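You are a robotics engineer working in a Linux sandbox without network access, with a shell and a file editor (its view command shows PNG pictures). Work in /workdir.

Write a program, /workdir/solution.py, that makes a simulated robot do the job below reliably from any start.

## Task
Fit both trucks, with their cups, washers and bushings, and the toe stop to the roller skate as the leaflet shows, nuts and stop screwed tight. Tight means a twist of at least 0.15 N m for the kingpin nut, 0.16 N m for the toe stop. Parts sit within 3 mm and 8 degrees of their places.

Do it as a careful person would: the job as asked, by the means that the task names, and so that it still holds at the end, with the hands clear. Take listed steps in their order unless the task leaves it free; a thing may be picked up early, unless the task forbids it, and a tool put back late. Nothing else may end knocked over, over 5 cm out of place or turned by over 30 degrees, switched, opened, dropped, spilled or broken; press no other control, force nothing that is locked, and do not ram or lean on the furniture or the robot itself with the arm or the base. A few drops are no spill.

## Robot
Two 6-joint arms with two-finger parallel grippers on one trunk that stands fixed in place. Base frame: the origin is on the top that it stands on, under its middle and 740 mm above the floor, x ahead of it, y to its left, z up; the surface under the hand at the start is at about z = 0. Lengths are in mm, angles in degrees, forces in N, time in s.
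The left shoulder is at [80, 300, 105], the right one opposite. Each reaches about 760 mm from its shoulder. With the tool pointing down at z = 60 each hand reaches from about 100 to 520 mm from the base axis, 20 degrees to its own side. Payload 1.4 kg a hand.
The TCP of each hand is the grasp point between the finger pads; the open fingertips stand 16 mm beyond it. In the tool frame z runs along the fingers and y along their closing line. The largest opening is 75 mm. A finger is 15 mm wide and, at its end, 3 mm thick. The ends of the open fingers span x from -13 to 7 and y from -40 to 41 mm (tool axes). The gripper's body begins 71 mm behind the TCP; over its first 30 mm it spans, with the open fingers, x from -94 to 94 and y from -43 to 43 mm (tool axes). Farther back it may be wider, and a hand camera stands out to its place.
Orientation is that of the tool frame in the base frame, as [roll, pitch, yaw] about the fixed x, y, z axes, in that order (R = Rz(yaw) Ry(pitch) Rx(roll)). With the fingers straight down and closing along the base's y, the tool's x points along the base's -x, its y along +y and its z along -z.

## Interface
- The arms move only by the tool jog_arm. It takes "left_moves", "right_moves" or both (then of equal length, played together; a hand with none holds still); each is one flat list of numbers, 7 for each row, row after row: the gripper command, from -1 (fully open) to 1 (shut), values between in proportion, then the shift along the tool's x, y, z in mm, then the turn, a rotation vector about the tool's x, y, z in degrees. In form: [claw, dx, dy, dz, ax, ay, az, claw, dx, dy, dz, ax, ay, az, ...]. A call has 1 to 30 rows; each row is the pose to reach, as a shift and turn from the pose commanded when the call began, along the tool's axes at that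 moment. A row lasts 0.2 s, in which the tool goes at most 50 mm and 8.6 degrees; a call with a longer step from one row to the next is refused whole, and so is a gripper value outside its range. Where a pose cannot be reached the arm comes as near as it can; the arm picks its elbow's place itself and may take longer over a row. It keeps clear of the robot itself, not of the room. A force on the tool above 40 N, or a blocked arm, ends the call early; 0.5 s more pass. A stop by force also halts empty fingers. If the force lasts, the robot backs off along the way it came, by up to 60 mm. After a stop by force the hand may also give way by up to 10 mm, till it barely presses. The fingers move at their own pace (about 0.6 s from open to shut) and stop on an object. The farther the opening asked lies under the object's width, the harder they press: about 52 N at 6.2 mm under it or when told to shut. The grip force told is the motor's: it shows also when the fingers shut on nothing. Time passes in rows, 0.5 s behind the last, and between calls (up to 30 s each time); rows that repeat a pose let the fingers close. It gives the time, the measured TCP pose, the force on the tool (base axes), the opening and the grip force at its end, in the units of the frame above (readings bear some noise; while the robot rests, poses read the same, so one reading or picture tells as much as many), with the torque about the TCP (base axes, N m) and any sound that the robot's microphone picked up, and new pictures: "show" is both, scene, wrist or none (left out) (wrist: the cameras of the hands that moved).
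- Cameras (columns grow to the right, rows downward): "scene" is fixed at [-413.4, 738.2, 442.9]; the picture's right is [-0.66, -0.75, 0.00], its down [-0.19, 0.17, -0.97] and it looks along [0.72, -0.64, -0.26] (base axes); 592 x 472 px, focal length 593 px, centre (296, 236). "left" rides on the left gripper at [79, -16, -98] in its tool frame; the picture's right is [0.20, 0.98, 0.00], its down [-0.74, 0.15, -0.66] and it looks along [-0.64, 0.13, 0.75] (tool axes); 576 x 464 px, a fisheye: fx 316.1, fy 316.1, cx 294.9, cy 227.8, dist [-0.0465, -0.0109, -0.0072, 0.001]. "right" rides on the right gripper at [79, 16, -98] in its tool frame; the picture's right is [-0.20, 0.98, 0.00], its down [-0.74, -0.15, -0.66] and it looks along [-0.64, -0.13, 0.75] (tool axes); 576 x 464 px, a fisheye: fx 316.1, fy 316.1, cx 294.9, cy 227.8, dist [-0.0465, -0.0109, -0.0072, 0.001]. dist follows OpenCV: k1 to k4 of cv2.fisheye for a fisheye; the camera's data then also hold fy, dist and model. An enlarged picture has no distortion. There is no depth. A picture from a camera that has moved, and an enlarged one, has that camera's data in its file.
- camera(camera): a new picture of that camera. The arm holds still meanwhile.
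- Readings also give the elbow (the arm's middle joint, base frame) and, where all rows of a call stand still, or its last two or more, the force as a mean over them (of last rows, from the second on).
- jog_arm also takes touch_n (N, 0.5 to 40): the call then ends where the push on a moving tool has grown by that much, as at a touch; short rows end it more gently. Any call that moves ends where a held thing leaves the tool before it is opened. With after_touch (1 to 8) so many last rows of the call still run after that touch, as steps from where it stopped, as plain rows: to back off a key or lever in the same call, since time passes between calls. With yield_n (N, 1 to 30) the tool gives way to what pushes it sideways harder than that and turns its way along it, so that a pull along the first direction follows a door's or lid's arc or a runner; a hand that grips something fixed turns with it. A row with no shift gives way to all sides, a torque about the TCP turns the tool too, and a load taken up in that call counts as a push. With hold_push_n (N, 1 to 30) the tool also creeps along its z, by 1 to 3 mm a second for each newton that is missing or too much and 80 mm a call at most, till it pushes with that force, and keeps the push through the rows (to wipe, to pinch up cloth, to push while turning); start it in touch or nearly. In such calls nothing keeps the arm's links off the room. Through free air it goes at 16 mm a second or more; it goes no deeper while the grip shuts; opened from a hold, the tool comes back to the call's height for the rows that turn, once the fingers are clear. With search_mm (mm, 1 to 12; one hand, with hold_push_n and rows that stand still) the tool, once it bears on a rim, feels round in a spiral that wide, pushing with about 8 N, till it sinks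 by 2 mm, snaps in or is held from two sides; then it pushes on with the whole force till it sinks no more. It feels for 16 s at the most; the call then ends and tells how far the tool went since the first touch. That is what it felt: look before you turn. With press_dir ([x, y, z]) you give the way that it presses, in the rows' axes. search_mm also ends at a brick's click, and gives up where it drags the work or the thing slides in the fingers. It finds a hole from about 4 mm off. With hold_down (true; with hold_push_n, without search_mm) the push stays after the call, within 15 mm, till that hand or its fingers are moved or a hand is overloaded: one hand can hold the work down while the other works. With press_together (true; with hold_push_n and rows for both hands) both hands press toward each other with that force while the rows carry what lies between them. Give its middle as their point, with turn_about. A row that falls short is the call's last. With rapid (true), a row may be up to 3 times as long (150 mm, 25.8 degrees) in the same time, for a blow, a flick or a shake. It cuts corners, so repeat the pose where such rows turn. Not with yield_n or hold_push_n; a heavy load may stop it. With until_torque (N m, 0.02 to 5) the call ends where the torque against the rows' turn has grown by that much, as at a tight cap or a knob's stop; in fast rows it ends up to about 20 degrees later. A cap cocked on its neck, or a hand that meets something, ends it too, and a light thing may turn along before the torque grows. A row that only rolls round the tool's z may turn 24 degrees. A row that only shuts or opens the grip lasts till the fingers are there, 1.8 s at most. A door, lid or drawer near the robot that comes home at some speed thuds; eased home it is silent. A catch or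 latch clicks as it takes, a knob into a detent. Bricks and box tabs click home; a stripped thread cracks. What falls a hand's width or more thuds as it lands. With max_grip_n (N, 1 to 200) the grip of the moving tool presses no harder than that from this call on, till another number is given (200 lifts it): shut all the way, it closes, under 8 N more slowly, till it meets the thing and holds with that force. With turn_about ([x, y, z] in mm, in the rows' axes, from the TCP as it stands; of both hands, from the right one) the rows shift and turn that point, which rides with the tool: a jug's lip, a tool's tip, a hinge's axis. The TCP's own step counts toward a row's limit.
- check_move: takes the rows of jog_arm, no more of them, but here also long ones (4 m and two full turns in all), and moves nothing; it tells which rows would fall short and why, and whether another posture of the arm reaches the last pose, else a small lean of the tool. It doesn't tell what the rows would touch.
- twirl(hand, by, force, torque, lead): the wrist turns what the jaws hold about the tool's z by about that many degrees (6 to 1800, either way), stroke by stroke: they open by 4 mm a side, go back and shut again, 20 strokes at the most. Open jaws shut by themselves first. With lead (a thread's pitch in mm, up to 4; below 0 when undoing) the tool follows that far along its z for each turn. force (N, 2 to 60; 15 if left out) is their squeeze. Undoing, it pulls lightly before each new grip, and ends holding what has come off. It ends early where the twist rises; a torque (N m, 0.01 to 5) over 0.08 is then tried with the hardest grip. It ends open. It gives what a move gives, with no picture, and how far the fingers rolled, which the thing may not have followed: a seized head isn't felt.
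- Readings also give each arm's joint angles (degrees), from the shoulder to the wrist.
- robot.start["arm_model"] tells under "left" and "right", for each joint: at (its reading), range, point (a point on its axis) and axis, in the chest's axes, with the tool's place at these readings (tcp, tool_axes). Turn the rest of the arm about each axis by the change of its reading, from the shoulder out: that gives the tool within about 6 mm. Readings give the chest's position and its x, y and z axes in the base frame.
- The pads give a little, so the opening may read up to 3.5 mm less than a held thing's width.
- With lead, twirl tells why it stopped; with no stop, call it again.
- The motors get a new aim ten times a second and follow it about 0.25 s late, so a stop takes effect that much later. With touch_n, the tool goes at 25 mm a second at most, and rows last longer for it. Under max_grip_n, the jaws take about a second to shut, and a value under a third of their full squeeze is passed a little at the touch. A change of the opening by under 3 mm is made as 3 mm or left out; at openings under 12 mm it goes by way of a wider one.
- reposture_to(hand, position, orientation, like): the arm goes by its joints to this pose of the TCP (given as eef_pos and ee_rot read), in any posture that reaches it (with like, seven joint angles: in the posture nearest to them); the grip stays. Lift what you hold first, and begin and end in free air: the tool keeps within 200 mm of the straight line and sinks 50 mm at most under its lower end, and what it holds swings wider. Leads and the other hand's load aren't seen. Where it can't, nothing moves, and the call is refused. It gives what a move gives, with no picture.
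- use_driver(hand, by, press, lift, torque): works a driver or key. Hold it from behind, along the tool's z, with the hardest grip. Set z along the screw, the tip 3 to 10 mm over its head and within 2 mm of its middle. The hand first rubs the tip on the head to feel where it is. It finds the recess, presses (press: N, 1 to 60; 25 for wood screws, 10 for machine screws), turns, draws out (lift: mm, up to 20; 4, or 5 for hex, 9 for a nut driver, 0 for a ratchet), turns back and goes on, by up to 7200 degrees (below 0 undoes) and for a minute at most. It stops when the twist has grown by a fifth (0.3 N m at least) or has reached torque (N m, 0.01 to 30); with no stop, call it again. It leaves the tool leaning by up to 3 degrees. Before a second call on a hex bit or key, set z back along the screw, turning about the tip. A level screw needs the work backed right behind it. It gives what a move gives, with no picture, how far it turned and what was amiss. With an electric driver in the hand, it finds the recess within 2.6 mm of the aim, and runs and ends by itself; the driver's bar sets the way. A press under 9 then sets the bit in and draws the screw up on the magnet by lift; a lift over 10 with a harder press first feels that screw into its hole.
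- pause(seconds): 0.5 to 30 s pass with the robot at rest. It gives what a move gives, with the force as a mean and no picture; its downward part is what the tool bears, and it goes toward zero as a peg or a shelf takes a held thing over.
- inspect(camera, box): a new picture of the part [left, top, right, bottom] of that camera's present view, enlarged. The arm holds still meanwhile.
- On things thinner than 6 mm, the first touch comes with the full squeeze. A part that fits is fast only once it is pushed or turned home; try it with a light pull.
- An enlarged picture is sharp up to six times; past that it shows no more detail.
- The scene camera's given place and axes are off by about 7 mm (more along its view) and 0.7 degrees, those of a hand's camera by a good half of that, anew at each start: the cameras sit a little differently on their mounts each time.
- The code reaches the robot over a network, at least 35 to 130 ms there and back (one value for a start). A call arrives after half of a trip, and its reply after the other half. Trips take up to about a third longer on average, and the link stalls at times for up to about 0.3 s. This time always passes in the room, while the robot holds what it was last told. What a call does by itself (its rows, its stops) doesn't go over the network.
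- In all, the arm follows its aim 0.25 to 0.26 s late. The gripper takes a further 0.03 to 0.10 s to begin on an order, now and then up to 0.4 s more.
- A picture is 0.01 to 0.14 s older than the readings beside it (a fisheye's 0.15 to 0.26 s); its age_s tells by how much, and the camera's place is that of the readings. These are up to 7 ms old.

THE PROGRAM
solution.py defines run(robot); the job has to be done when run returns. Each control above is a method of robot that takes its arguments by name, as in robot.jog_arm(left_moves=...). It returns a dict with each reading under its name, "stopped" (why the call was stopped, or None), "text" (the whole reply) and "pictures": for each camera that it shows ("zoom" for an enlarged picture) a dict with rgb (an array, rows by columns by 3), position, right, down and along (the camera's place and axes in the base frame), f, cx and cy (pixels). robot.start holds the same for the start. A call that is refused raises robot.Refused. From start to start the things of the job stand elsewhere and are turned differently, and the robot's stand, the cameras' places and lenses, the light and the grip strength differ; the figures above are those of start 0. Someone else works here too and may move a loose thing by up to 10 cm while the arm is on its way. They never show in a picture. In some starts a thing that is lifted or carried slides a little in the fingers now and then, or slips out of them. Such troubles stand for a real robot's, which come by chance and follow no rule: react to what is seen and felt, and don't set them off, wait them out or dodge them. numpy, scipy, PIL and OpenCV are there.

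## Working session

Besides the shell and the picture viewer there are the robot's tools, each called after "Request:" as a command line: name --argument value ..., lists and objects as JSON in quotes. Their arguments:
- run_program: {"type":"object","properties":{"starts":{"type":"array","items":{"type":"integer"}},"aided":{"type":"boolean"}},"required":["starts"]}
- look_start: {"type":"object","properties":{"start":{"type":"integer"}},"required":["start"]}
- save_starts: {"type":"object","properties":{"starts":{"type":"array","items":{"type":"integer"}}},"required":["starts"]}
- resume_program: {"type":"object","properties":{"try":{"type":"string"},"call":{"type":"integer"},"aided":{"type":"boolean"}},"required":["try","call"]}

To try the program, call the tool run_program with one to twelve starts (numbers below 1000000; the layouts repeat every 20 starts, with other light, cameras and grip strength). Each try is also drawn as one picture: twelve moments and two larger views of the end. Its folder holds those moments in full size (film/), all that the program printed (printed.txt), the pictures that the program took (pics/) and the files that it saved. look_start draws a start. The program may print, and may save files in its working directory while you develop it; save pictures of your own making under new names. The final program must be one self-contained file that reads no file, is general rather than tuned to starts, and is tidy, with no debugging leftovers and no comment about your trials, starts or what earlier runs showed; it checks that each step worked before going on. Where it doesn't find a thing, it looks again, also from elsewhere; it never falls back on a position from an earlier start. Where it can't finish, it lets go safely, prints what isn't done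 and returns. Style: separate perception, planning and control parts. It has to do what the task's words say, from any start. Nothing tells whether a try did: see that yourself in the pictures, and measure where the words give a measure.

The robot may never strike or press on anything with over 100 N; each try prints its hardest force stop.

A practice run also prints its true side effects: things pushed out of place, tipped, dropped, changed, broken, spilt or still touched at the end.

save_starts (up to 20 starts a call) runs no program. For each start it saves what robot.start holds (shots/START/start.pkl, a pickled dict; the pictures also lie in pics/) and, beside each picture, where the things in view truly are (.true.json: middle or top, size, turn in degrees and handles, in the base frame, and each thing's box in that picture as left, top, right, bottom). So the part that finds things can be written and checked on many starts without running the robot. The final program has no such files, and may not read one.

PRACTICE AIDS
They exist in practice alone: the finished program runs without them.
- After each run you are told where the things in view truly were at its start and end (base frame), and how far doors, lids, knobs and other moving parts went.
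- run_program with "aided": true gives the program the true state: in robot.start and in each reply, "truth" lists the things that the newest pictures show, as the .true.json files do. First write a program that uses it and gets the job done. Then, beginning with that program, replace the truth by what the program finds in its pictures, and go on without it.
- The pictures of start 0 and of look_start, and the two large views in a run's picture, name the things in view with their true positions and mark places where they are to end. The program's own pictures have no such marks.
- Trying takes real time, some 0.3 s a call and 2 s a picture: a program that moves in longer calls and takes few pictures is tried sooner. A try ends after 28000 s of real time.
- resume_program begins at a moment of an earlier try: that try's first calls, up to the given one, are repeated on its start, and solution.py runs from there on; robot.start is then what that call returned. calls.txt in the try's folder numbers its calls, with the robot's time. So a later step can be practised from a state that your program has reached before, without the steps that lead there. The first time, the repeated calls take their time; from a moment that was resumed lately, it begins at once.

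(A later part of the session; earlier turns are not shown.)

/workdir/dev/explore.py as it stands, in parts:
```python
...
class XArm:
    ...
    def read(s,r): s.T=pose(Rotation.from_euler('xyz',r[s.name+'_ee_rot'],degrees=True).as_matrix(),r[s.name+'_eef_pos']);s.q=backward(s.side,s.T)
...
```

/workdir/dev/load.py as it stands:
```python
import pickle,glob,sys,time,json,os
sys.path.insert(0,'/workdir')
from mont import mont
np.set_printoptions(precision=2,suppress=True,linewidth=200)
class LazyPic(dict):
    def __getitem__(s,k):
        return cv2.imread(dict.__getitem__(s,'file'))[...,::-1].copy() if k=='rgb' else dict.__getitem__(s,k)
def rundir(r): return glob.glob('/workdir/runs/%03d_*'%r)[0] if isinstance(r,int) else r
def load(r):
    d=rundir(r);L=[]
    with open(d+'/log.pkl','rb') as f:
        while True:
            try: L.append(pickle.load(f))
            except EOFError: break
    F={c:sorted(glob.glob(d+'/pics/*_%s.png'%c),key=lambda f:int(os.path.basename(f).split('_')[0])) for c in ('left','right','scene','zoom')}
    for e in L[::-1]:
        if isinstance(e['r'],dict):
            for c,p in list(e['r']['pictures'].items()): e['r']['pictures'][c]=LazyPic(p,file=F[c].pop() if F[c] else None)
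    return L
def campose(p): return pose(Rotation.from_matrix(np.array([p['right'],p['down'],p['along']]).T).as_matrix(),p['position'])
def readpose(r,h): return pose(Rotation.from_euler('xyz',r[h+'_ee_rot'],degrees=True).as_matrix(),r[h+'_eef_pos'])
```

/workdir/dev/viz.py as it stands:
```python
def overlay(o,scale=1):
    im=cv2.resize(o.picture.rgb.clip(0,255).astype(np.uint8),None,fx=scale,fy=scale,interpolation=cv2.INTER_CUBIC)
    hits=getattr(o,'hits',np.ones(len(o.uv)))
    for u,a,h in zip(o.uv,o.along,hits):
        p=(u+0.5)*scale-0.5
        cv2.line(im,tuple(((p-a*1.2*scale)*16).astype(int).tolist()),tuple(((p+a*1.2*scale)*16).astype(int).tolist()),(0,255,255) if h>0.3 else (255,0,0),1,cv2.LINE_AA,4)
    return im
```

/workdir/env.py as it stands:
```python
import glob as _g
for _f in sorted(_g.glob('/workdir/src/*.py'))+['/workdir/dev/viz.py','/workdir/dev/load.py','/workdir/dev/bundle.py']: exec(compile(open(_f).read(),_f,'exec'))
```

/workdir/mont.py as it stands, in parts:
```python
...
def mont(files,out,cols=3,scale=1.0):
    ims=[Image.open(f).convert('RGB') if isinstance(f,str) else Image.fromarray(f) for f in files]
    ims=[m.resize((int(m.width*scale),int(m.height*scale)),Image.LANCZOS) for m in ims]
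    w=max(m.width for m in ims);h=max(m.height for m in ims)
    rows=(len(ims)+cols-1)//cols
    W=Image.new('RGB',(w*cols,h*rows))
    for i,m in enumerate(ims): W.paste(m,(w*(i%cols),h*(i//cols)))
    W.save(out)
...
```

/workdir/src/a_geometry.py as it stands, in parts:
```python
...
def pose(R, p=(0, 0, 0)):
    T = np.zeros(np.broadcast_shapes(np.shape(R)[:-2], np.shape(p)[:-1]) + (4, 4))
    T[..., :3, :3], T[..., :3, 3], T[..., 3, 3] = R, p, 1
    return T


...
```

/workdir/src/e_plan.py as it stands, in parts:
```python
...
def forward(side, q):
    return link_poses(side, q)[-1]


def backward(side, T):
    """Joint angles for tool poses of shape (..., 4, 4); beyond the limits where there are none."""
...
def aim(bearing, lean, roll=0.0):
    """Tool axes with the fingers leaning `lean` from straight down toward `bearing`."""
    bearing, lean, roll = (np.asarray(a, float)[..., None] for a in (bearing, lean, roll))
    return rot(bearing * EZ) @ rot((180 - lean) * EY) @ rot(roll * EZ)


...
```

View /workdir/pics/m.png

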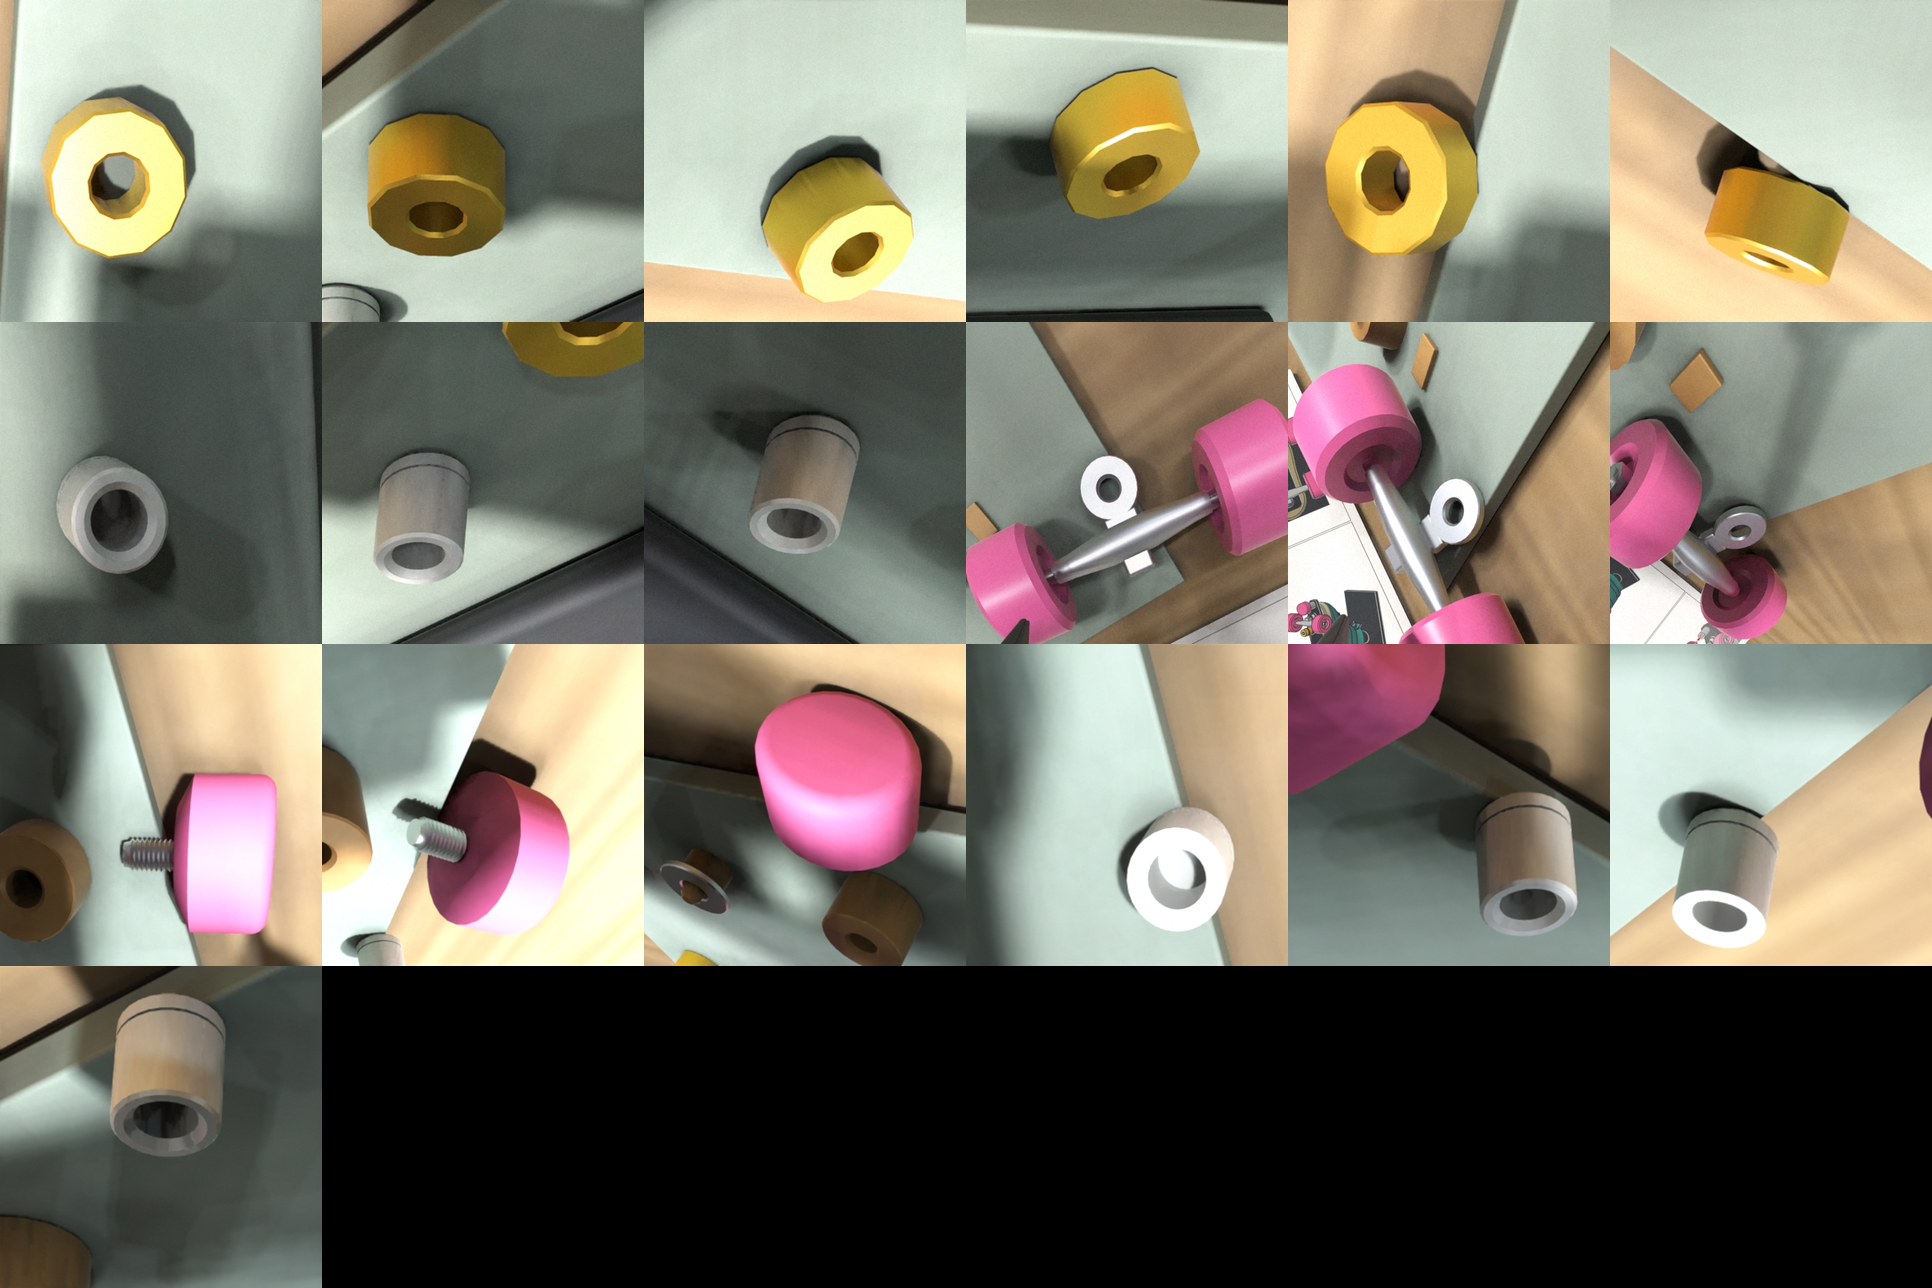

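```bash
cd /workdir && cat > t11.py <<'EOF'
exec(open('env.py').read())
L=load(7)
Z=[e for e in L if 'zoom' in e['r']['pictures'] and e['tag'] in ('skate',)]
print([e['n'] for e in Z])
F=[e for e in L if 'zoom' in e['r']['pictures'] and e['tag'] in ('side','fingers')]
print([e['n'] for e in F])
mont([e['r']['pictures']['zoom']['rgb'] for e in Z[:4]+F[:1]+F[7:8]],'pics/m.png',3,1)
T0=pose(aim(-44,40),[318,51,290]);q=backward(1,T0)
ks=list(range(0,12))+list(range(12,-12,-1))+list(range(-12,1))
E=[e for e in L if e['tag']=='friction' and e['name']=='jog_arm' and len(e['kw'].get('left_moves',[]))==7]
for k,e in list(zip(ks,E))[:30]:
    print(k,(forward(1,q+k*0.1*np.array([1,1,-1,1,1,1]))-T0)[:3,3].round(1),(readpose(e['r'],'left')-T0)[:3,3],e['r']['left_joint angles'])
EOF
python3 t11.py
```

```text
[12, 13, 16, 17, 20, 21, 24, 25, 28, 29, 32, 33, 83, 84, 87, 88, 91, 92, 95, 96, 99, 100, 103, 104]
[4, 6, 8, 75, 77, 79, 209, 210, 213, 214, 221, 222, 225, 226]
0 [ 0. -0.  0.] [-0.3  1.9 -0.2] [44.0, 0.6, 0.0, 71.3, 68.3, 90.4, 0.2]
1 [-0.2 -0.4 -0.2] [-0.3  1.9 -0.2] [44.0, 0.6, 0.0, 71.3, 68.3, 90.4, 0.2]
2 [-0.4 -0.7 -0.4] [-0.3  1.9 -0.2] [44.0, 0.6, 0.0, 71.3, 68.3, 90.4, 0.2]
3 [-0.7 -1.1 -0.7] [-1.1  0.4 -0.1] [44.2, 0.6, 0.0, 71.2, 68.2, 90.4, 0.2]
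4 [-0.9 -1.4 -0.9] [-1.1  0.4 -0.1] [44.2, 0.6, 0.0, 71.2, 68.2, 90.4, 0.2]
5 [-1.1 -1.8 -1.1] [-0.7 -0.1 -1. ] [44.2, 1.0, 0.0, 70.9, 68.5, 90.4, 0.4]
6 [-1.3 -2.2 -1.3] [-0.7 -0.1 -1. ] [44.2, 1.0, 0.0, 70.9, 68.5, 90.4, 0.4]
7 [-1.6 -2.5 -1.5] [-1.3 -0.5 -1.2] [44.3, 1.0, 0.0, 70.9, 68.5, 90.4, 0.4]
8 [-1.8 -2.9 -1.7] [-2.  -1.4 -1.6] [44.6, 1.5, 0.0, 70.3, 69.1, 90.6, 0.5]
9 [-2.  -3.2 -1.9] [-2.6 -2.5 -1.6] [44.7, 1.5, 0.0, 70.2, 69.1, 90.6, 0.6]
10 [-2.3 -3.6 -2.2] [-2.6 -2.5 -1.6] [44.7, 1.5, 0.0, 70.2, 69.1, 90.6, 0.6]
11 [-2.5 -3.9 -2.4] [-2.8 -2.8 -1.7] [44.8, 1.5, 0.0, 70.2, 69.1, 90.6, 0.6]
12 [-2.7 -4.3 -2.6] [-3.  -3.  -1.7] [44.8, 1.5, 0.0, 70.2, 69.1, 90.6, 0.6]
11 [-2.5 -3.9 -2.4] [-3.  -3.  -1.7] [44.8, 1.5, 0.0, 70.2, 69.1, 90.6, 0.6]
10 [-2.3 -3.6 -2.2] [-3.1 -2.6 -1.7] [44.8, 1.5, 0.0, 70.2, 69.2, 90.6, 0.6]
9 [-2.  -3.2 -1.9] [-2.7 -2.5 -1.7] [44.7, 1.6, 0.0, 70.1, 69.2, 90.6, 0.6]
8 [-1.8 -2.9 -1.7] [-2.7 -2.5 -1.7] [44.7, 1.6, 0.0, 70.1, 69.2, 90.6, 0.6]
7 [-1.6 -2.5 -1.5] [-2.7 -2.5 -1.7] [44.7, 1.6, 0.0, 70.1, 69.2, 90.6, 0.6]
6 [-1.3 -2.2 -1.3] [-1.7 -2.4 -2.2] [44.7, 1.4, 0.0, 70.6, 68.7, 90.6, 0.4]
5 [-1.1 -1.8 -1.1] [-1.6 -2.4 -2.3] [44.6, 1.4, 0.0, 70.6, 68.7, 90.6, 0.5]
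4 [-0.9 -1.4 -0.9] [-1.1 -1.7 -2. ] [44.5, 1.4, 0.0, 70.5, 68.8, 90.5, 0.4]
3 [-0.7 -1.1 -0.7] [-1.4 -2.1 -1.3] [44.5, 1.1, 0.0, 71.0, 68.3, 90.4, 0.5]
2 [-0.4 -0.7 -0.4] [-0.1 -0.9 -1.5] [44.2, 1.1, 0.0, 70.9, 68.3, 90.3, 0.3]
1 [-0.2 -0.4 -0.2] [-0.2 -0.9 -1.4] [44.2, 1.1, 0.0, 71.0, 68.3, 90.4, 0.4]
0 [ 0. -0.  0.] [-0.1 -0.8 -0.2] [44.2, 1.1, 0.0, 70.7, 68.4, 90.3, 0.4]
-1 [0.2 0.4 0.2] [-0.1 -0.7 -0.1] [44.2, 1.1, 0.0, 70.7, 68.4, 90.3, 0.4]
-2 [0.4 0.7 0.4] [0.3 0.1 0. ] [44.0, 0.6, 0.0, 71.5, 67.7, 90.1, 0.1]
-3 [0.7 1.1 0.7] [0.1 0.  0. ] [44.0, 0.6, 0.0, 71.5, 67.7, 90.0, 0.0]
-4 [0.9 1.4 0.9] [ 1.1  0.7 -0.3] [43.8, 0.6, 0.0, 71.5, 67.7, 89.9, -0.1]
-5 [1.1 1.8 1.1] [ 1.1  0.8 -0.3] [43.8, 0.6, 0.0, 71.5, 67.7, 89.9, -0.1]
```

View /workdir/pics/m.png

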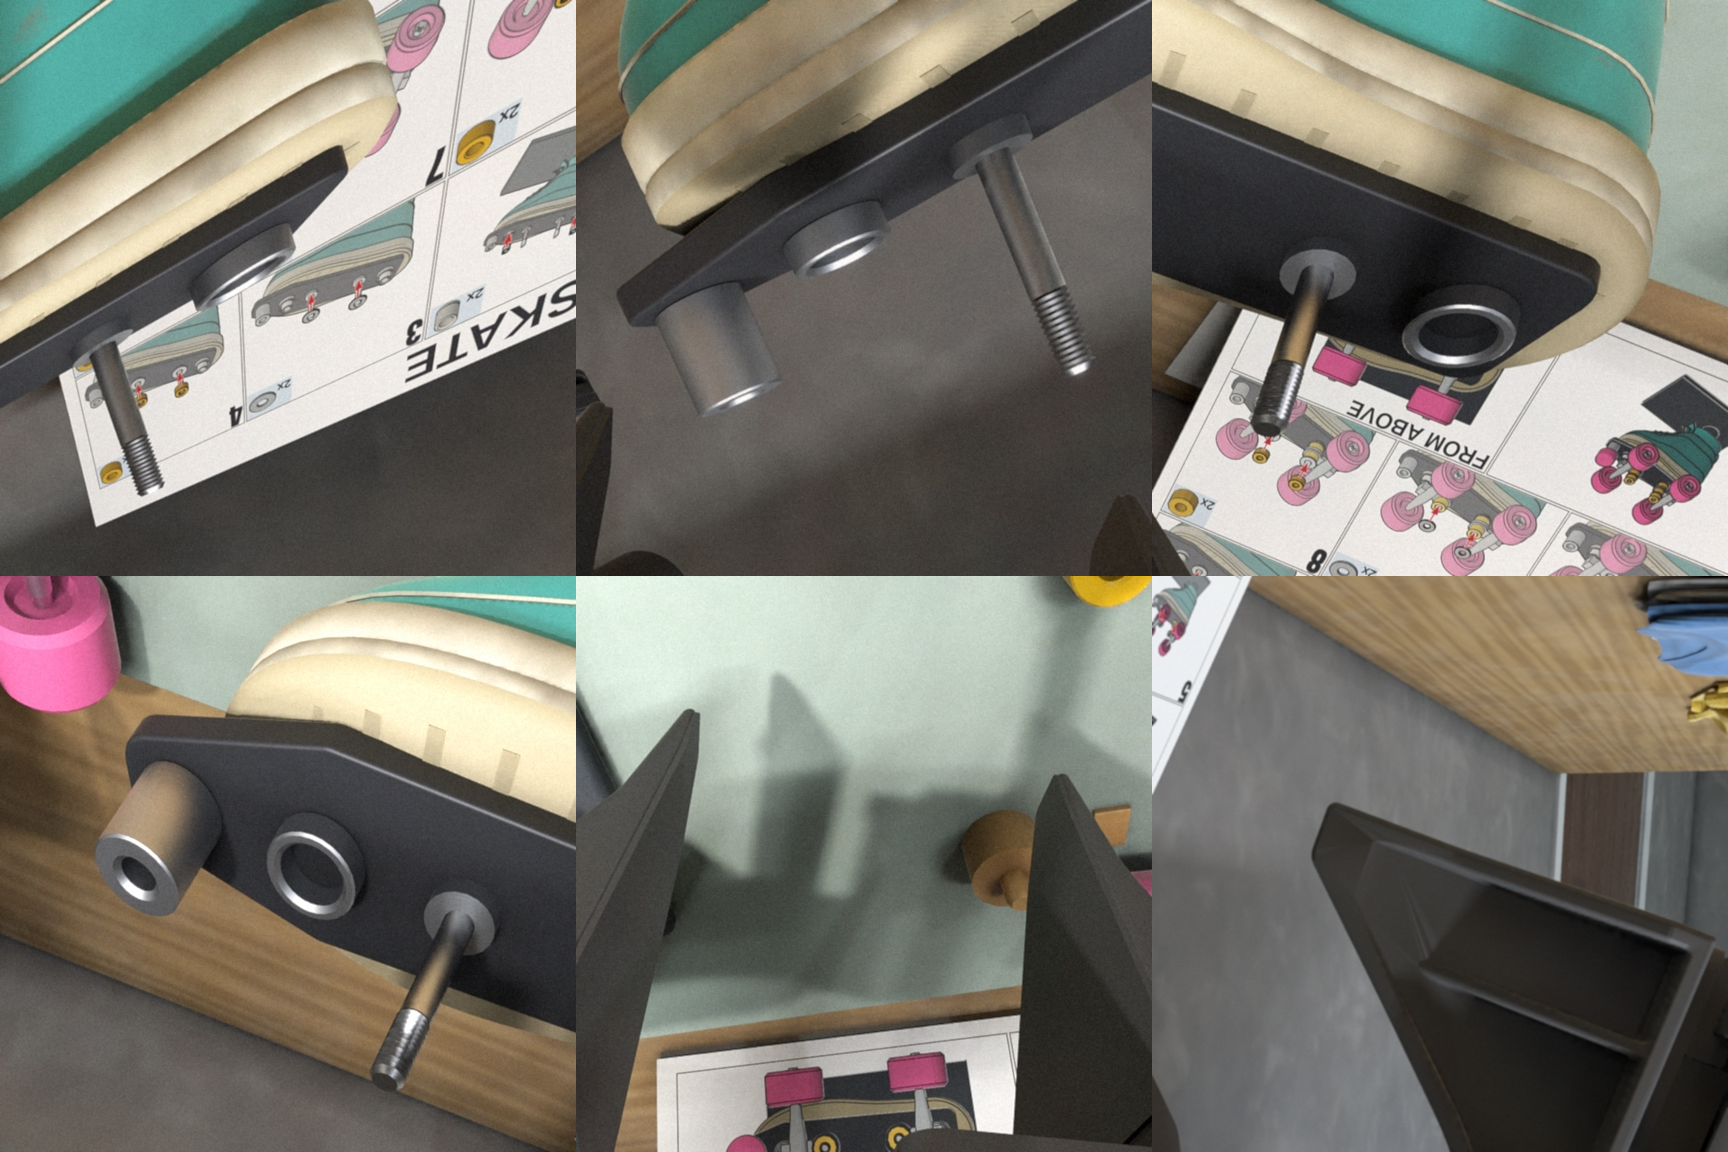

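```bash
cd /workdir && ls && ls src dev runs && cat src/a_geometry.py
```

```text
dev
env.py
mont.py
pics
res8.pkl
runs
shots
solution.py
src
start0
t1.py
t10.py
t11.py
t2.py
t3.py
t4.py
t5.py
t6.py
t7.py
t8.py
t9.py
x1.py
dev:
base0.py
bundle.py
explore.py
load.py
rec.py
viz.py

runs:
002_start3
003_start2
004_start5
005_start5
006_start2
007_start8

src:
a_geometry.py
c_fit.py
e_plan.py
"""Fits the trucks and the toe stop to a roller skate with two arms.

Lengths are in mm and angles in degrees. A pose is a 4 x 4 matrix, and a twist is a
rotation vector followed by a shift. The file has five parts: geometry, the shapes
of the job, perception, planning and control.
"""
import itertools

import cv2
import numpy as np
from scipy.spatial import ConvexHull
from scipy.spatial.transform import Rotation

# ======================================================================================
# Geometry
# ======================================================================================

EX, EY, EZ = np.eye(3)
DEG = np.pi / 180


def norm(v):
    return np.linalg.norm(v, axis=-1)


def unit(v):
    v = np.asarray(v, float)
    return v / np.maximum(norm(v)[..., None], 1e-12)


def angle_between(a, b):
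    return np.arccos(np.clip((unit(a) * unit(b)).sum(-1), -1, 1)) / DEG


def rot(vector):
    return Rotation.from_rotvec(np.asarray(vector, float) * DEG).as_matrix()


def rotvec(R):
    return Rotation.from_matrix(R).as_rotvec() / DEG


def rot_onto(a, b):
    """The smallest rotation that takes direction a to direction b."""
    axis = np.cross(unit(a), unit(b))
    if norm(axis) < 1e-9:
        axis = np.cross(a, EX if abs(unit(a)[0]) < 0.9 else EY)
    return rot(unit(axis) * angle_between(a, b))


def pose(R, p=(0, 0, 0)):
    T = np.zeros(np.broadcast_shapes(np.shape(R)[:-2], np.shape(p)[:-1]) + (4, 4))
    T[..., :3, :3], T[..., :3, 3], T[..., 3, 3] = R, p, 1
    return T


def shift(p):
    return pose(np.eye(3), p)


def turn(vector, about=(0, 0, 0)):
    R = rot(vector)
    return pose(R, about - R @ np.asarray(about, float))


def inverse(T):
    R = np.swapaxes(T[..., :3, :3], -1, -2)
    return pose(R, -(R @ T[..., :3, 3:])[..., 0])


def apply(T, points):
    return np.asarray(points, float) @ T[:3, :3].T + T[:3, 3]


def from_twist(v):
    v = np.asarray(v, float)
    return pose(rot(v[..., :3]), v[..., 3:])


def to_twist(T):
    return np.concatenate([rotvec(T[..., :3, :3]), T[..., :3, 3]], -1)


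def heading(degrees):
    a = np.asarray(degrees, float) * DEG
    return np.stack([np.cos(a), np.sin(a), np.zeros_like(a)], -1)


def spread(a, b, step):
    """Evenly spaced points on the line from a to b, and the line's direction at each."""
    count = int(norm(b - a) / step + 0.5)
    t = (np.arange(count)[:, None] + 0.5) / max(count, 1)
    return a + t * (b - a), np.tile(unit(b - a), (count, 1))


class Lathe:
    """A solid of revolution about z.

    The profile lists (r, z) counter-clockwise. Of its corners, those in `rims` show as
    lines on the surface; the others show only where they bound the outline.
    """

    def __init__(self, paint, profile, rims=(), at=np.eye(4), weight=1.0):
        self.paint, self.rims, self.at, self.weight = paint, rims, at, weight
        self.profile = np.array(profile, float)
        run = np.diff(self.profile, axis=0)
        self.normals = unit(np.c_[run[:, 1], -run[:, 0]])
        r, z = self.profile.T
        self.middle = EZ * (z.min() + z.max()) / 2
        self.bound = np.hypot(r, z - self.middle[2]).max()

    def edges(self, eye, step):
        P, N = self.profile, self.normals
        side, bearing = np.hypot(*eye[:2]) + 1e-9, np.arctan2(eye[1], eye[0])
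        level = N[:, 0] * P[:-1, 0] + N[:, 1] * (P[:-1, 1] - eye[2])
        found = []
        for i, (r, z) in enumerate(P[:-1]):
            if r > 0:
                a = np.linspace(0, 2 * np.pi, max(int(2 * np.pi * r / step), 8), endpoint=False)
                before, after = (N[k, 0] * side * np.cos(a) > level[k] for k in (i - 1, i))
                out = heading((a[before | after if i in self.rims else before ^ after] + bearing) / DEG)
                found.append((out * r + EZ * z, out[:, [1, 0, 2]] * [-1, 1, 0]))
            if abs(level[i]) < abs(N[i, 0]) * side:
                half = np.arccos(level[i] / (N[i, 0] * side))
                for out in heading(np.array([bearing - half, bearing + half]) / DEG):
                    found.append(spread(out * r + EZ * z, out * P[i + 1, 0] + EZ * P[i + 1, 1], step))
        return found

    def depth(self, eye, rays):
        nearest = np.full(len(rays), np.inf)
        dd, od, oo = (rays[:, :2] ** 2).sum(1), rays[:, :2] @ eye[:2], eye[:2] @ eye[:2]
        dz = rays[:, 2]
        with np.errstate(all="ignore"):
            for (r0, z0), (r1, z1) in zip(self.profile, self.profile[1:]):
                if z0 == z1:
                    t = (z0 - eye[2]) / dz
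                    rr = oo + t * (2 * od + t * dd)
                    hits = [(t, (rr - r0 * r0) * (rr - r1 * r1) <= 0)]
                else:
                    k = (r1 - r0) / (z1 - z0)
                    r = r0 + k * (eye[2] - z0)
                    a, b = dd - (k * dz) ** 2, od - r * k * dz
                    root = np.sqrt(b * b - a * (oo - r * r))
                    hits = [(t, (eye[2] + t * dz - z0) * (eye[2] + t * dz - z1) <= 0)
                            for t in ((-b - root) / a, (root - b) / a)]
                for t, inside in hits:
                    nearest = np.where(inside & (t > 0) & (t < nearest), t, nearest)
        return nearest


class Block:
    """The convex hull of some corners. Folds sharper than `crease` degrees show as lines."""

    def __init__(self, paint, corners, crease=60.0, at=np.eye(4), weight=1.0):
        self.paint, self.at, self.weight = paint, at, weight
        self.corners = np.array(corners, float)
        hull = ConvexHull(self.corners)
        self.planes = np.unique(hull.equations.round(6), axis=0)
        self.folds = []
        for i, (triangle, neighbours) in enumerate(zip(hull.simplices, hull.neighbors)):
            for k, j in enumerate(neighbours):
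                bend = angle_between(hull.equations[i, :3], hull.equations[j, :3])
                if i < j and bend > 0.5:
                    ends = self.corners[np.delete(triangle, k)]
                    self.folds.append((ends, hull.equations[[i, j]], bend > crease))
        self.middle = self.corners.mean(0)
        self.bound = norm(self.corners - self.middle).max()

    def edges(self, eye, step):
        found = []
        for ends, planes, sharp in self.folds:
            facing = (planes[:, :3] @ eye + planes[:, 3] > 0).sum()
            if facing == 1 or (sharp and facing == 2):
                found.append(spread(*ends, step))
        return found

    def depth(self, eye, rays):
        slope = rays @ self.planes[:, :3].T
        with np.errstate(all="ignore"):
            t = -(self.planes[:, :3] @ eye + self.planes[:, 3]) / slope
        enter = np.where(slope < 0, t, -np.inf).max(1)
        leave = np.where(slope >= 0, t, np.inf).min(1)
        return np.where((enter <= leave) & (enter > 0), enter, np.inf)


def prism(outline, bottom, top):
    return [(x, y, z) for x, y in outline for z in (bottom, top)]


def box(low, high):
    return list(itertools.product(*zip(low, high)))


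def rod(radius, bottom, top):
    return [(0, bottom), (radius, bottom), (radius, top), (0, top)]
```

```bash
cd /workdir && cat src/c_fit.py
```

```text
# ======================================================================================
# Perception
# ======================================================================================

def ramp(x, zero, one):
    return np.clip((x - zero) / (one - zero), 0, 1)


def likeness(paint, rg, gb, grey):
    """How well colours (log red/green, log green/blue, brightness) suit a paint, from 0 to 1."""
    if paint == "yellow":
        return ramp(gb - 0.5 * rg, 0.38, 0.6) * ramp(rg, -0.15, -0.03)
    if paint == "pink":
        return ramp(rg - gb, 0.2, 0.45) * ramp(gb, 0.05, -0.05)
    if paint == "teal":
        return ramp(rg, -0.17, -0.3)
    if paint == "mat":
        return ramp(rg - 0.4 * gb, -0.02, -0.06) * ramp(rg, -0.26, -0.18) * ramp(gb, 0.4, 0.28)
    if paint == "wood":
        return ramp(rg + gb, 0.18, 0.36) * ramp(gb, 0.08, 0.18) * ramp(gb - 0.5 * rg, 0.6, 0.4)
    if paint == "sole":
        return ramp(gb, 0.04, 0.12) * ramp(gb, 0.6, 0.45) * ramp(rg, -0.12, -0.04) * ramp(grey, 40, 70)
    plain = ramp(np.hypot(rg - 0.03, gb - 0.06), 0.5, 0.25)
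    if paint == "white":
        return plain * ramp(grey, 40, 80) * ramp(rg - 0.4 * gb, -0.11, -0.06) * ramp(rg + gb, 0.48, 0.36)
    if paint == "black":
        return plain * ramp(grey, 170, 100)
    if paint == "steel":
        return np.maximum(plain, 0.5)
    return np.ones_like(rg)


class Frame:
    """A pose relative to a parent frame. With a covariance, fits may move it."""

    def __init__(self, T, sigma=None, parent=None):
        self.T, self.prior, self.parent = T.copy(), T.copy(), parent
        self.cov = np.diag(np.square(sigma)) if np.ndim(sigma) == 1 else sigma

    def chain(self):
        return [self] + (self.parent.chain() if self.parent else [])

    @property
    def world(self):
        return self.parent.world @ self.T if self.parent else self.T


class Lens:
    """Maps between points in the camera's axes and pixels."""

    def __init__(self, data):
        self.focal = np.array([data["f"], data.get("fy", data["f"])], float)
        self.centre = np.array([data["cx"], data["cy"]], float) - 0.5
        self.size = np.array(data["rgb"].shape[1::-1])
        self.dist = data["dist"] if data.get("model") == "fisheye" else None

    def _bend(self, theta):
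        return theta * np.polyval(np.r_[self.dist[::-1], 1], theta ** 2)

    def pixels(self, X):
        if self.dist is None:
            return self.centre + self.focal * X[..., :2] / np.maximum(X[..., 2:], 1e-3)
        side = norm(X[..., :2])[..., None] + 1e-9
        theta = np.minimum(np.arctan2(side, X[..., 2:]), 1.4)
        return self.centre + self.focal * self._bend(theta) * X[..., :2] / side

    def rays(self, uv):
        xy = (np.asarray(uv, float) - self.centre) / self.focal
        if self.dist is None:
            return unit(np.concatenate([xy, np.ones_like(xy[..., :1])], -1))
        table = np.linspace(0, 1.4, 1000)
        theta = np.interp(norm(xy), self._bend(table), table)[..., None]
        return np.concatenate([unit(xy) * np.sin(theta), np.cos(theta)], -1)

    def shows(self, X, margin=4):
        uv = self.pixels(X)
        inside = ((uv > margin) & (uv < self.size - 1 - margin)).all(-1) & (X[..., 2] > 0)
        return inside if self.dist is None else inside & (unit(X)[..., 2] > 0.6)


class Picture(Lens):
    """A picture with the frame of its camera and that camera's colour cast."""

    def __init__(self, data, camera, cast=(0.0, 0.0)):
        super().__init__(data)
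        self.camera, self.cast = camera, cast
        self.rgb = cv2.GaussianBlur(np.asarray(data["rgb"], np.float32), (0, 0), 0.8)

    def colours(self, rgb):
        logs = np.log(rgb + 8)
        return (logs[..., 0] - logs[..., 1] - self.cast[0],
                logs[..., 1] - logs[..., 2] - self.cast[1], rgb.mean(-1))

    def sample(self, uv):
        uv = uv.astype(np.float32)
        return cv2.remap(self.rgb, uv[..., 0], uv[..., 1], cv2.INTER_LINEAR,
                         borderMode=cv2.BORDER_REPLICATE)

    def project(self, points):
        return self.pixels(apply(inverse(self.camera.world), points))

    def on_level(self, uv, z):
        """Where the rays of these pixels meet the level plane at height z."""
        C = self.camera.world
        rays = self.rays(uv) @ C[:3, :3].T
        return C[:3, 3] + rays * (z - C[2, 3]) / np.minimum(rays[..., 2:], -1e-3)


def solids_of(scene):
    """A scene lists (shape, frame), and a shape lists solids."""
    return [(solid, frame, frame.world @ solid.at) for shape, frame in scene for solid in shape]


def cast_rays(solids, eye, rays):
    """Depth and index of the first solid that each ray meets (-1 for none)."""
    nearest, which = np.full(len(rays), np.inf), np.full(len(rays), -1)
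    for index, (solid, _, T) in enumerate(solids):
        toward = apply(T, solid.middle) - eye
        near = np.flatnonzero(toward @ toward - (rays @ toward) ** 2 <= solid.bound ** 2)
        if len(near):
            depth = solid.depth((eye - T[:3, 3]) @ T[:3, :3], rays[near] @ T[:3, :3])
            closer = depth < nearest[near]
            nearest[near[closer]], which[near[closer]] = depth[closer], index
    return nearest, which


class Outline:
    """The edges that a scene should show in a picture, and the real edges found near them."""

    def __init__(self, picture, scene, spacing=6.0):
        self.picture, self.solids = picture, solids_of(scene)
        C = picture.camera.world
        eye, R = C[:3, 3], C[:3, :3]
        rows = [np.zeros((0, 7))]
        for index, (solid, _, T) in enumerate(self.solids):
            if solid.weight > 0:
                local = (eye - T[:3, 3]) @ T[:3, :3]
                step = spacing * norm(local - solid.middle) / picture.focal[0]
                rows += [np.c_[apply(T, points), along @ T[:3, :3].T, np.full(len(points), index)]
                         for points, along in solid.edges(local, step)]
        rows = np.concatenate(rows)
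        rows = rows[picture.shows((rows[:, :3] - eye) @ R)]
        sight = rows[:, :3] - eye
        rows = rows[cast_rays(self.solids, eye, unit(sight))[0] > norm(sight) - 0.4]
        self.points, self.owner = rows[:, :3], rows[:, 6].astype(int)
        self.uv = picture.project(self.points)
        self.along = unit(picture.project(self.points + 0.01 * rows[:, 3:6]) - self.uv)
        self.across = self.along[:, ::-1] * [-1, 1]
        self.gain = np.stack([((picture.project(self.points + 0.01 * e) - self.uv) * self.across).sum(1)
                              for e in np.eye(3)], 1) / 0.01
        paints = np.array([solid.paint for solid, _, _ in self.solids] + ["any"])
        self.sides = [paints[cast_rays(self.solids, eye, picture.rays(self.uv + s * self.across) @ R.T)[1]]
                      for s in (-2.5, 2.5)]
        self.weight = np.array([solid.weight for solid, _, _ in self.solids])[self.owner]

    def of(self, frame):
        """Which edge points ride on this frame."""
        return np.array([frame in own.chain() for _, own, _ in self.solids])[self.owner]

    def jacobian(self, frames):
        blocks = []
        for frame in frames:
            W = frame.world
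            sign = self.of(frame).astype(float) - (frame in self.picture.camera.chain())
            gain = self.gain @ W[:3, :3] * sign[:, None]
            blocks += [np.cross(apply(inverse(W), self.points), gain) * DEG, gain]
        return np.hstack(blocks)

    def search(self, reach, keep=4):
        """Offsets (pixels) and merits of the best few edges across each model edge."""
        if not len(self.uv):
            return np.zeros((0, keep)), np.zeros((0, keep))
        steps = np.arange(-reach - 4, reach + 5)
        line = self.uv[:, None] + steps[:, None] * self.across[:, None]
        left, mid, right = (self.picture.sample(line + s * self.along[:, None]) for s in (-1.5, 0, 1.5))
        rgb = (left + mid + right) / 3
        slope = norm(rgb[:, 4:-2] - rgb[:, 2:-4]) / 2
        askew = norm(right - left)[:, 4:-4] / 3
        before, here, after = slope[:, :-2], slope[:, 1:-1], slope[:, 2:]
        contrast = here / (1.2 + 0.02 * rgb[:, 4:-4].mean(-1))
        merit = (here > before) * (here >= after) * ramp(askew / (here + 1e-6), 0.7, 0.3)
        merit = merit * contrast ** 2 / (contrast ** 2 + 2) * (0.75 + 0.25 * np.minimum(contrast / 10, 1))
        colours = self.picture.colours(rgb)
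        for first, second in set(zip(*self.sides)):
            rows = (self.sides[0] == first) & (self.sides[1] == second)
            one, two = ([c[rows, span] for c in colours] for span in (slice(1, -7), slice(7, -1)))
            for paint, other, own, beyond in ((first, second, one, two), (second, first, two, one)):
                merit[rows] *= 0.15 + 0.85 * likeness(paint, *own)
                if paint != other and paint in ("yellow", "pink"):
                    merit[rows] *= 1 - 0.7 * likeness(paint, *beyond)
        offset = steps[4:-4] + 0.5 * (before - after) / np.minimum(before - 2 * here + after, -1e-6)
        best = np.argsort(-merit, axis=1)[:, :keep]
        return np.take_along_axis(offset, best, 1).clip(-999, 999), np.take_along_axis(merit, best, 1)


class Fit:
    """Moves frames until the scenes' edges lie on those of the pictures.

    `views` lists (picture, scene). Each round draws the edges anew, searches across them as
    far as `reaches` says, and solves from several seeds within the frames' covariances.
    """

    def __init__(self, views, frames, reaches=(16, 5), seeds=12, spacing=6.0):
        self.frames = frames
        size = 6 * len(frames)
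        stiffness = np.zeros((size, size))
        for i, frame in enumerate(frames):
            stiffness[6 * i:6 * i + 6, 6 * i:6 * i + 6] = np.linalg.inv(frame.cov)
        for reach in reaches:
            self.outlines = [Outline(picture, scene, spacing) for picture, scene in views]
            J = np.vstack([o.jacobian(frames) for o in self.outlines])
            found = [o.search(reach) for o in self.outlines]
            offsets, merits = (np.vstack(part) for part in zip(*found))
            weight = np.concatenate([o.weight for o in self.outlines])
            strayed = np.concatenate([to_twist(inverse(f.prior) @ f.T) for f in frames])
            step = self._solve(J, offsets, merits, weight, stiffness, strayed, reach, seeds)
            for frame, twist in zip(frames, step.reshape(-1, 6)):
                frame.T = frame.T @ from_twist(twist)
            seeds = max(seeds // 3, 1)
        self.cov = np.linalg.inv(self.information + stiffness)

    def _solve(self, J, offsets, merits, weight, stiffness, strayed, reach, seeds):
        rng = np.random.default_rng(0)
        within = stiffness + J.T @ J / (max(len(J), 1) * (0.35 * reach) ** 2)
        x = rng.standard_normal((seeds, len(strayed))) @ np.linalg.cholesky(np.linalg.inv(within)).T
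        x[:2] = 0
        first = np.full(seeds, max(reach / 6, 1.2))
        first[0] = max(reach / 2.5, 1.2)
        for t in np.r_[np.linspace(0, 1, 9), 1, 1]:
            blur = (first ** (1 - t) * 0.8 ** t)[:, None]
            miss = offsets - (x @ J.T)[..., None]
            pull = merits * np.exp(-0.5 * (miss / blur[..., None]) ** 2)
            total = pull.sum(-1)
            trust = 0.5 * weight / (total + 0.3) / blur ** 2
            H = (J.T * (trust * total)[:, None]) @ J
            g = (trust * (pull * miss).sum(-1)) @ J - (x + strayed) @ stiffness
            x = x + np.linalg.solve(H + stiffness, g[..., None])[..., 0]
        score = 0.5 * np.log1p(total / 0.3) @ weight - 0.5 * ((x + strayed) @ stiffness * (x + strayed)).sum(1)
        best = score.argmax()
        self.information = H[best]
        hits = (merits * np.exp(-0.5 * (miss[best] / 1.3) ** 2)).max(-1)
        for outline, part in zip(self.outlines, np.split(hits, np.cumsum([len(o.uv) for o in self.outlines]))):
            outline.hits = part
        return x[best]

    def support(self, frame, view=None):
        """The share of this frame's edges that the pictures (or one of them) confirm."""
        outlines = self.outlines if view is None else [self.outlines[view]]
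        hits = np.concatenate([(o.hits * o.weight)[o.of(frame)] for o in outlines])
        return hits.sum() / (sum(o.weight[o.of(frame)].sum() for o in outlines) + 5)

    def covariance(self, frame):
        i = 6 * self.frames.index(frame)
        return self.cov[i:i + 6, i:i + 6]
```

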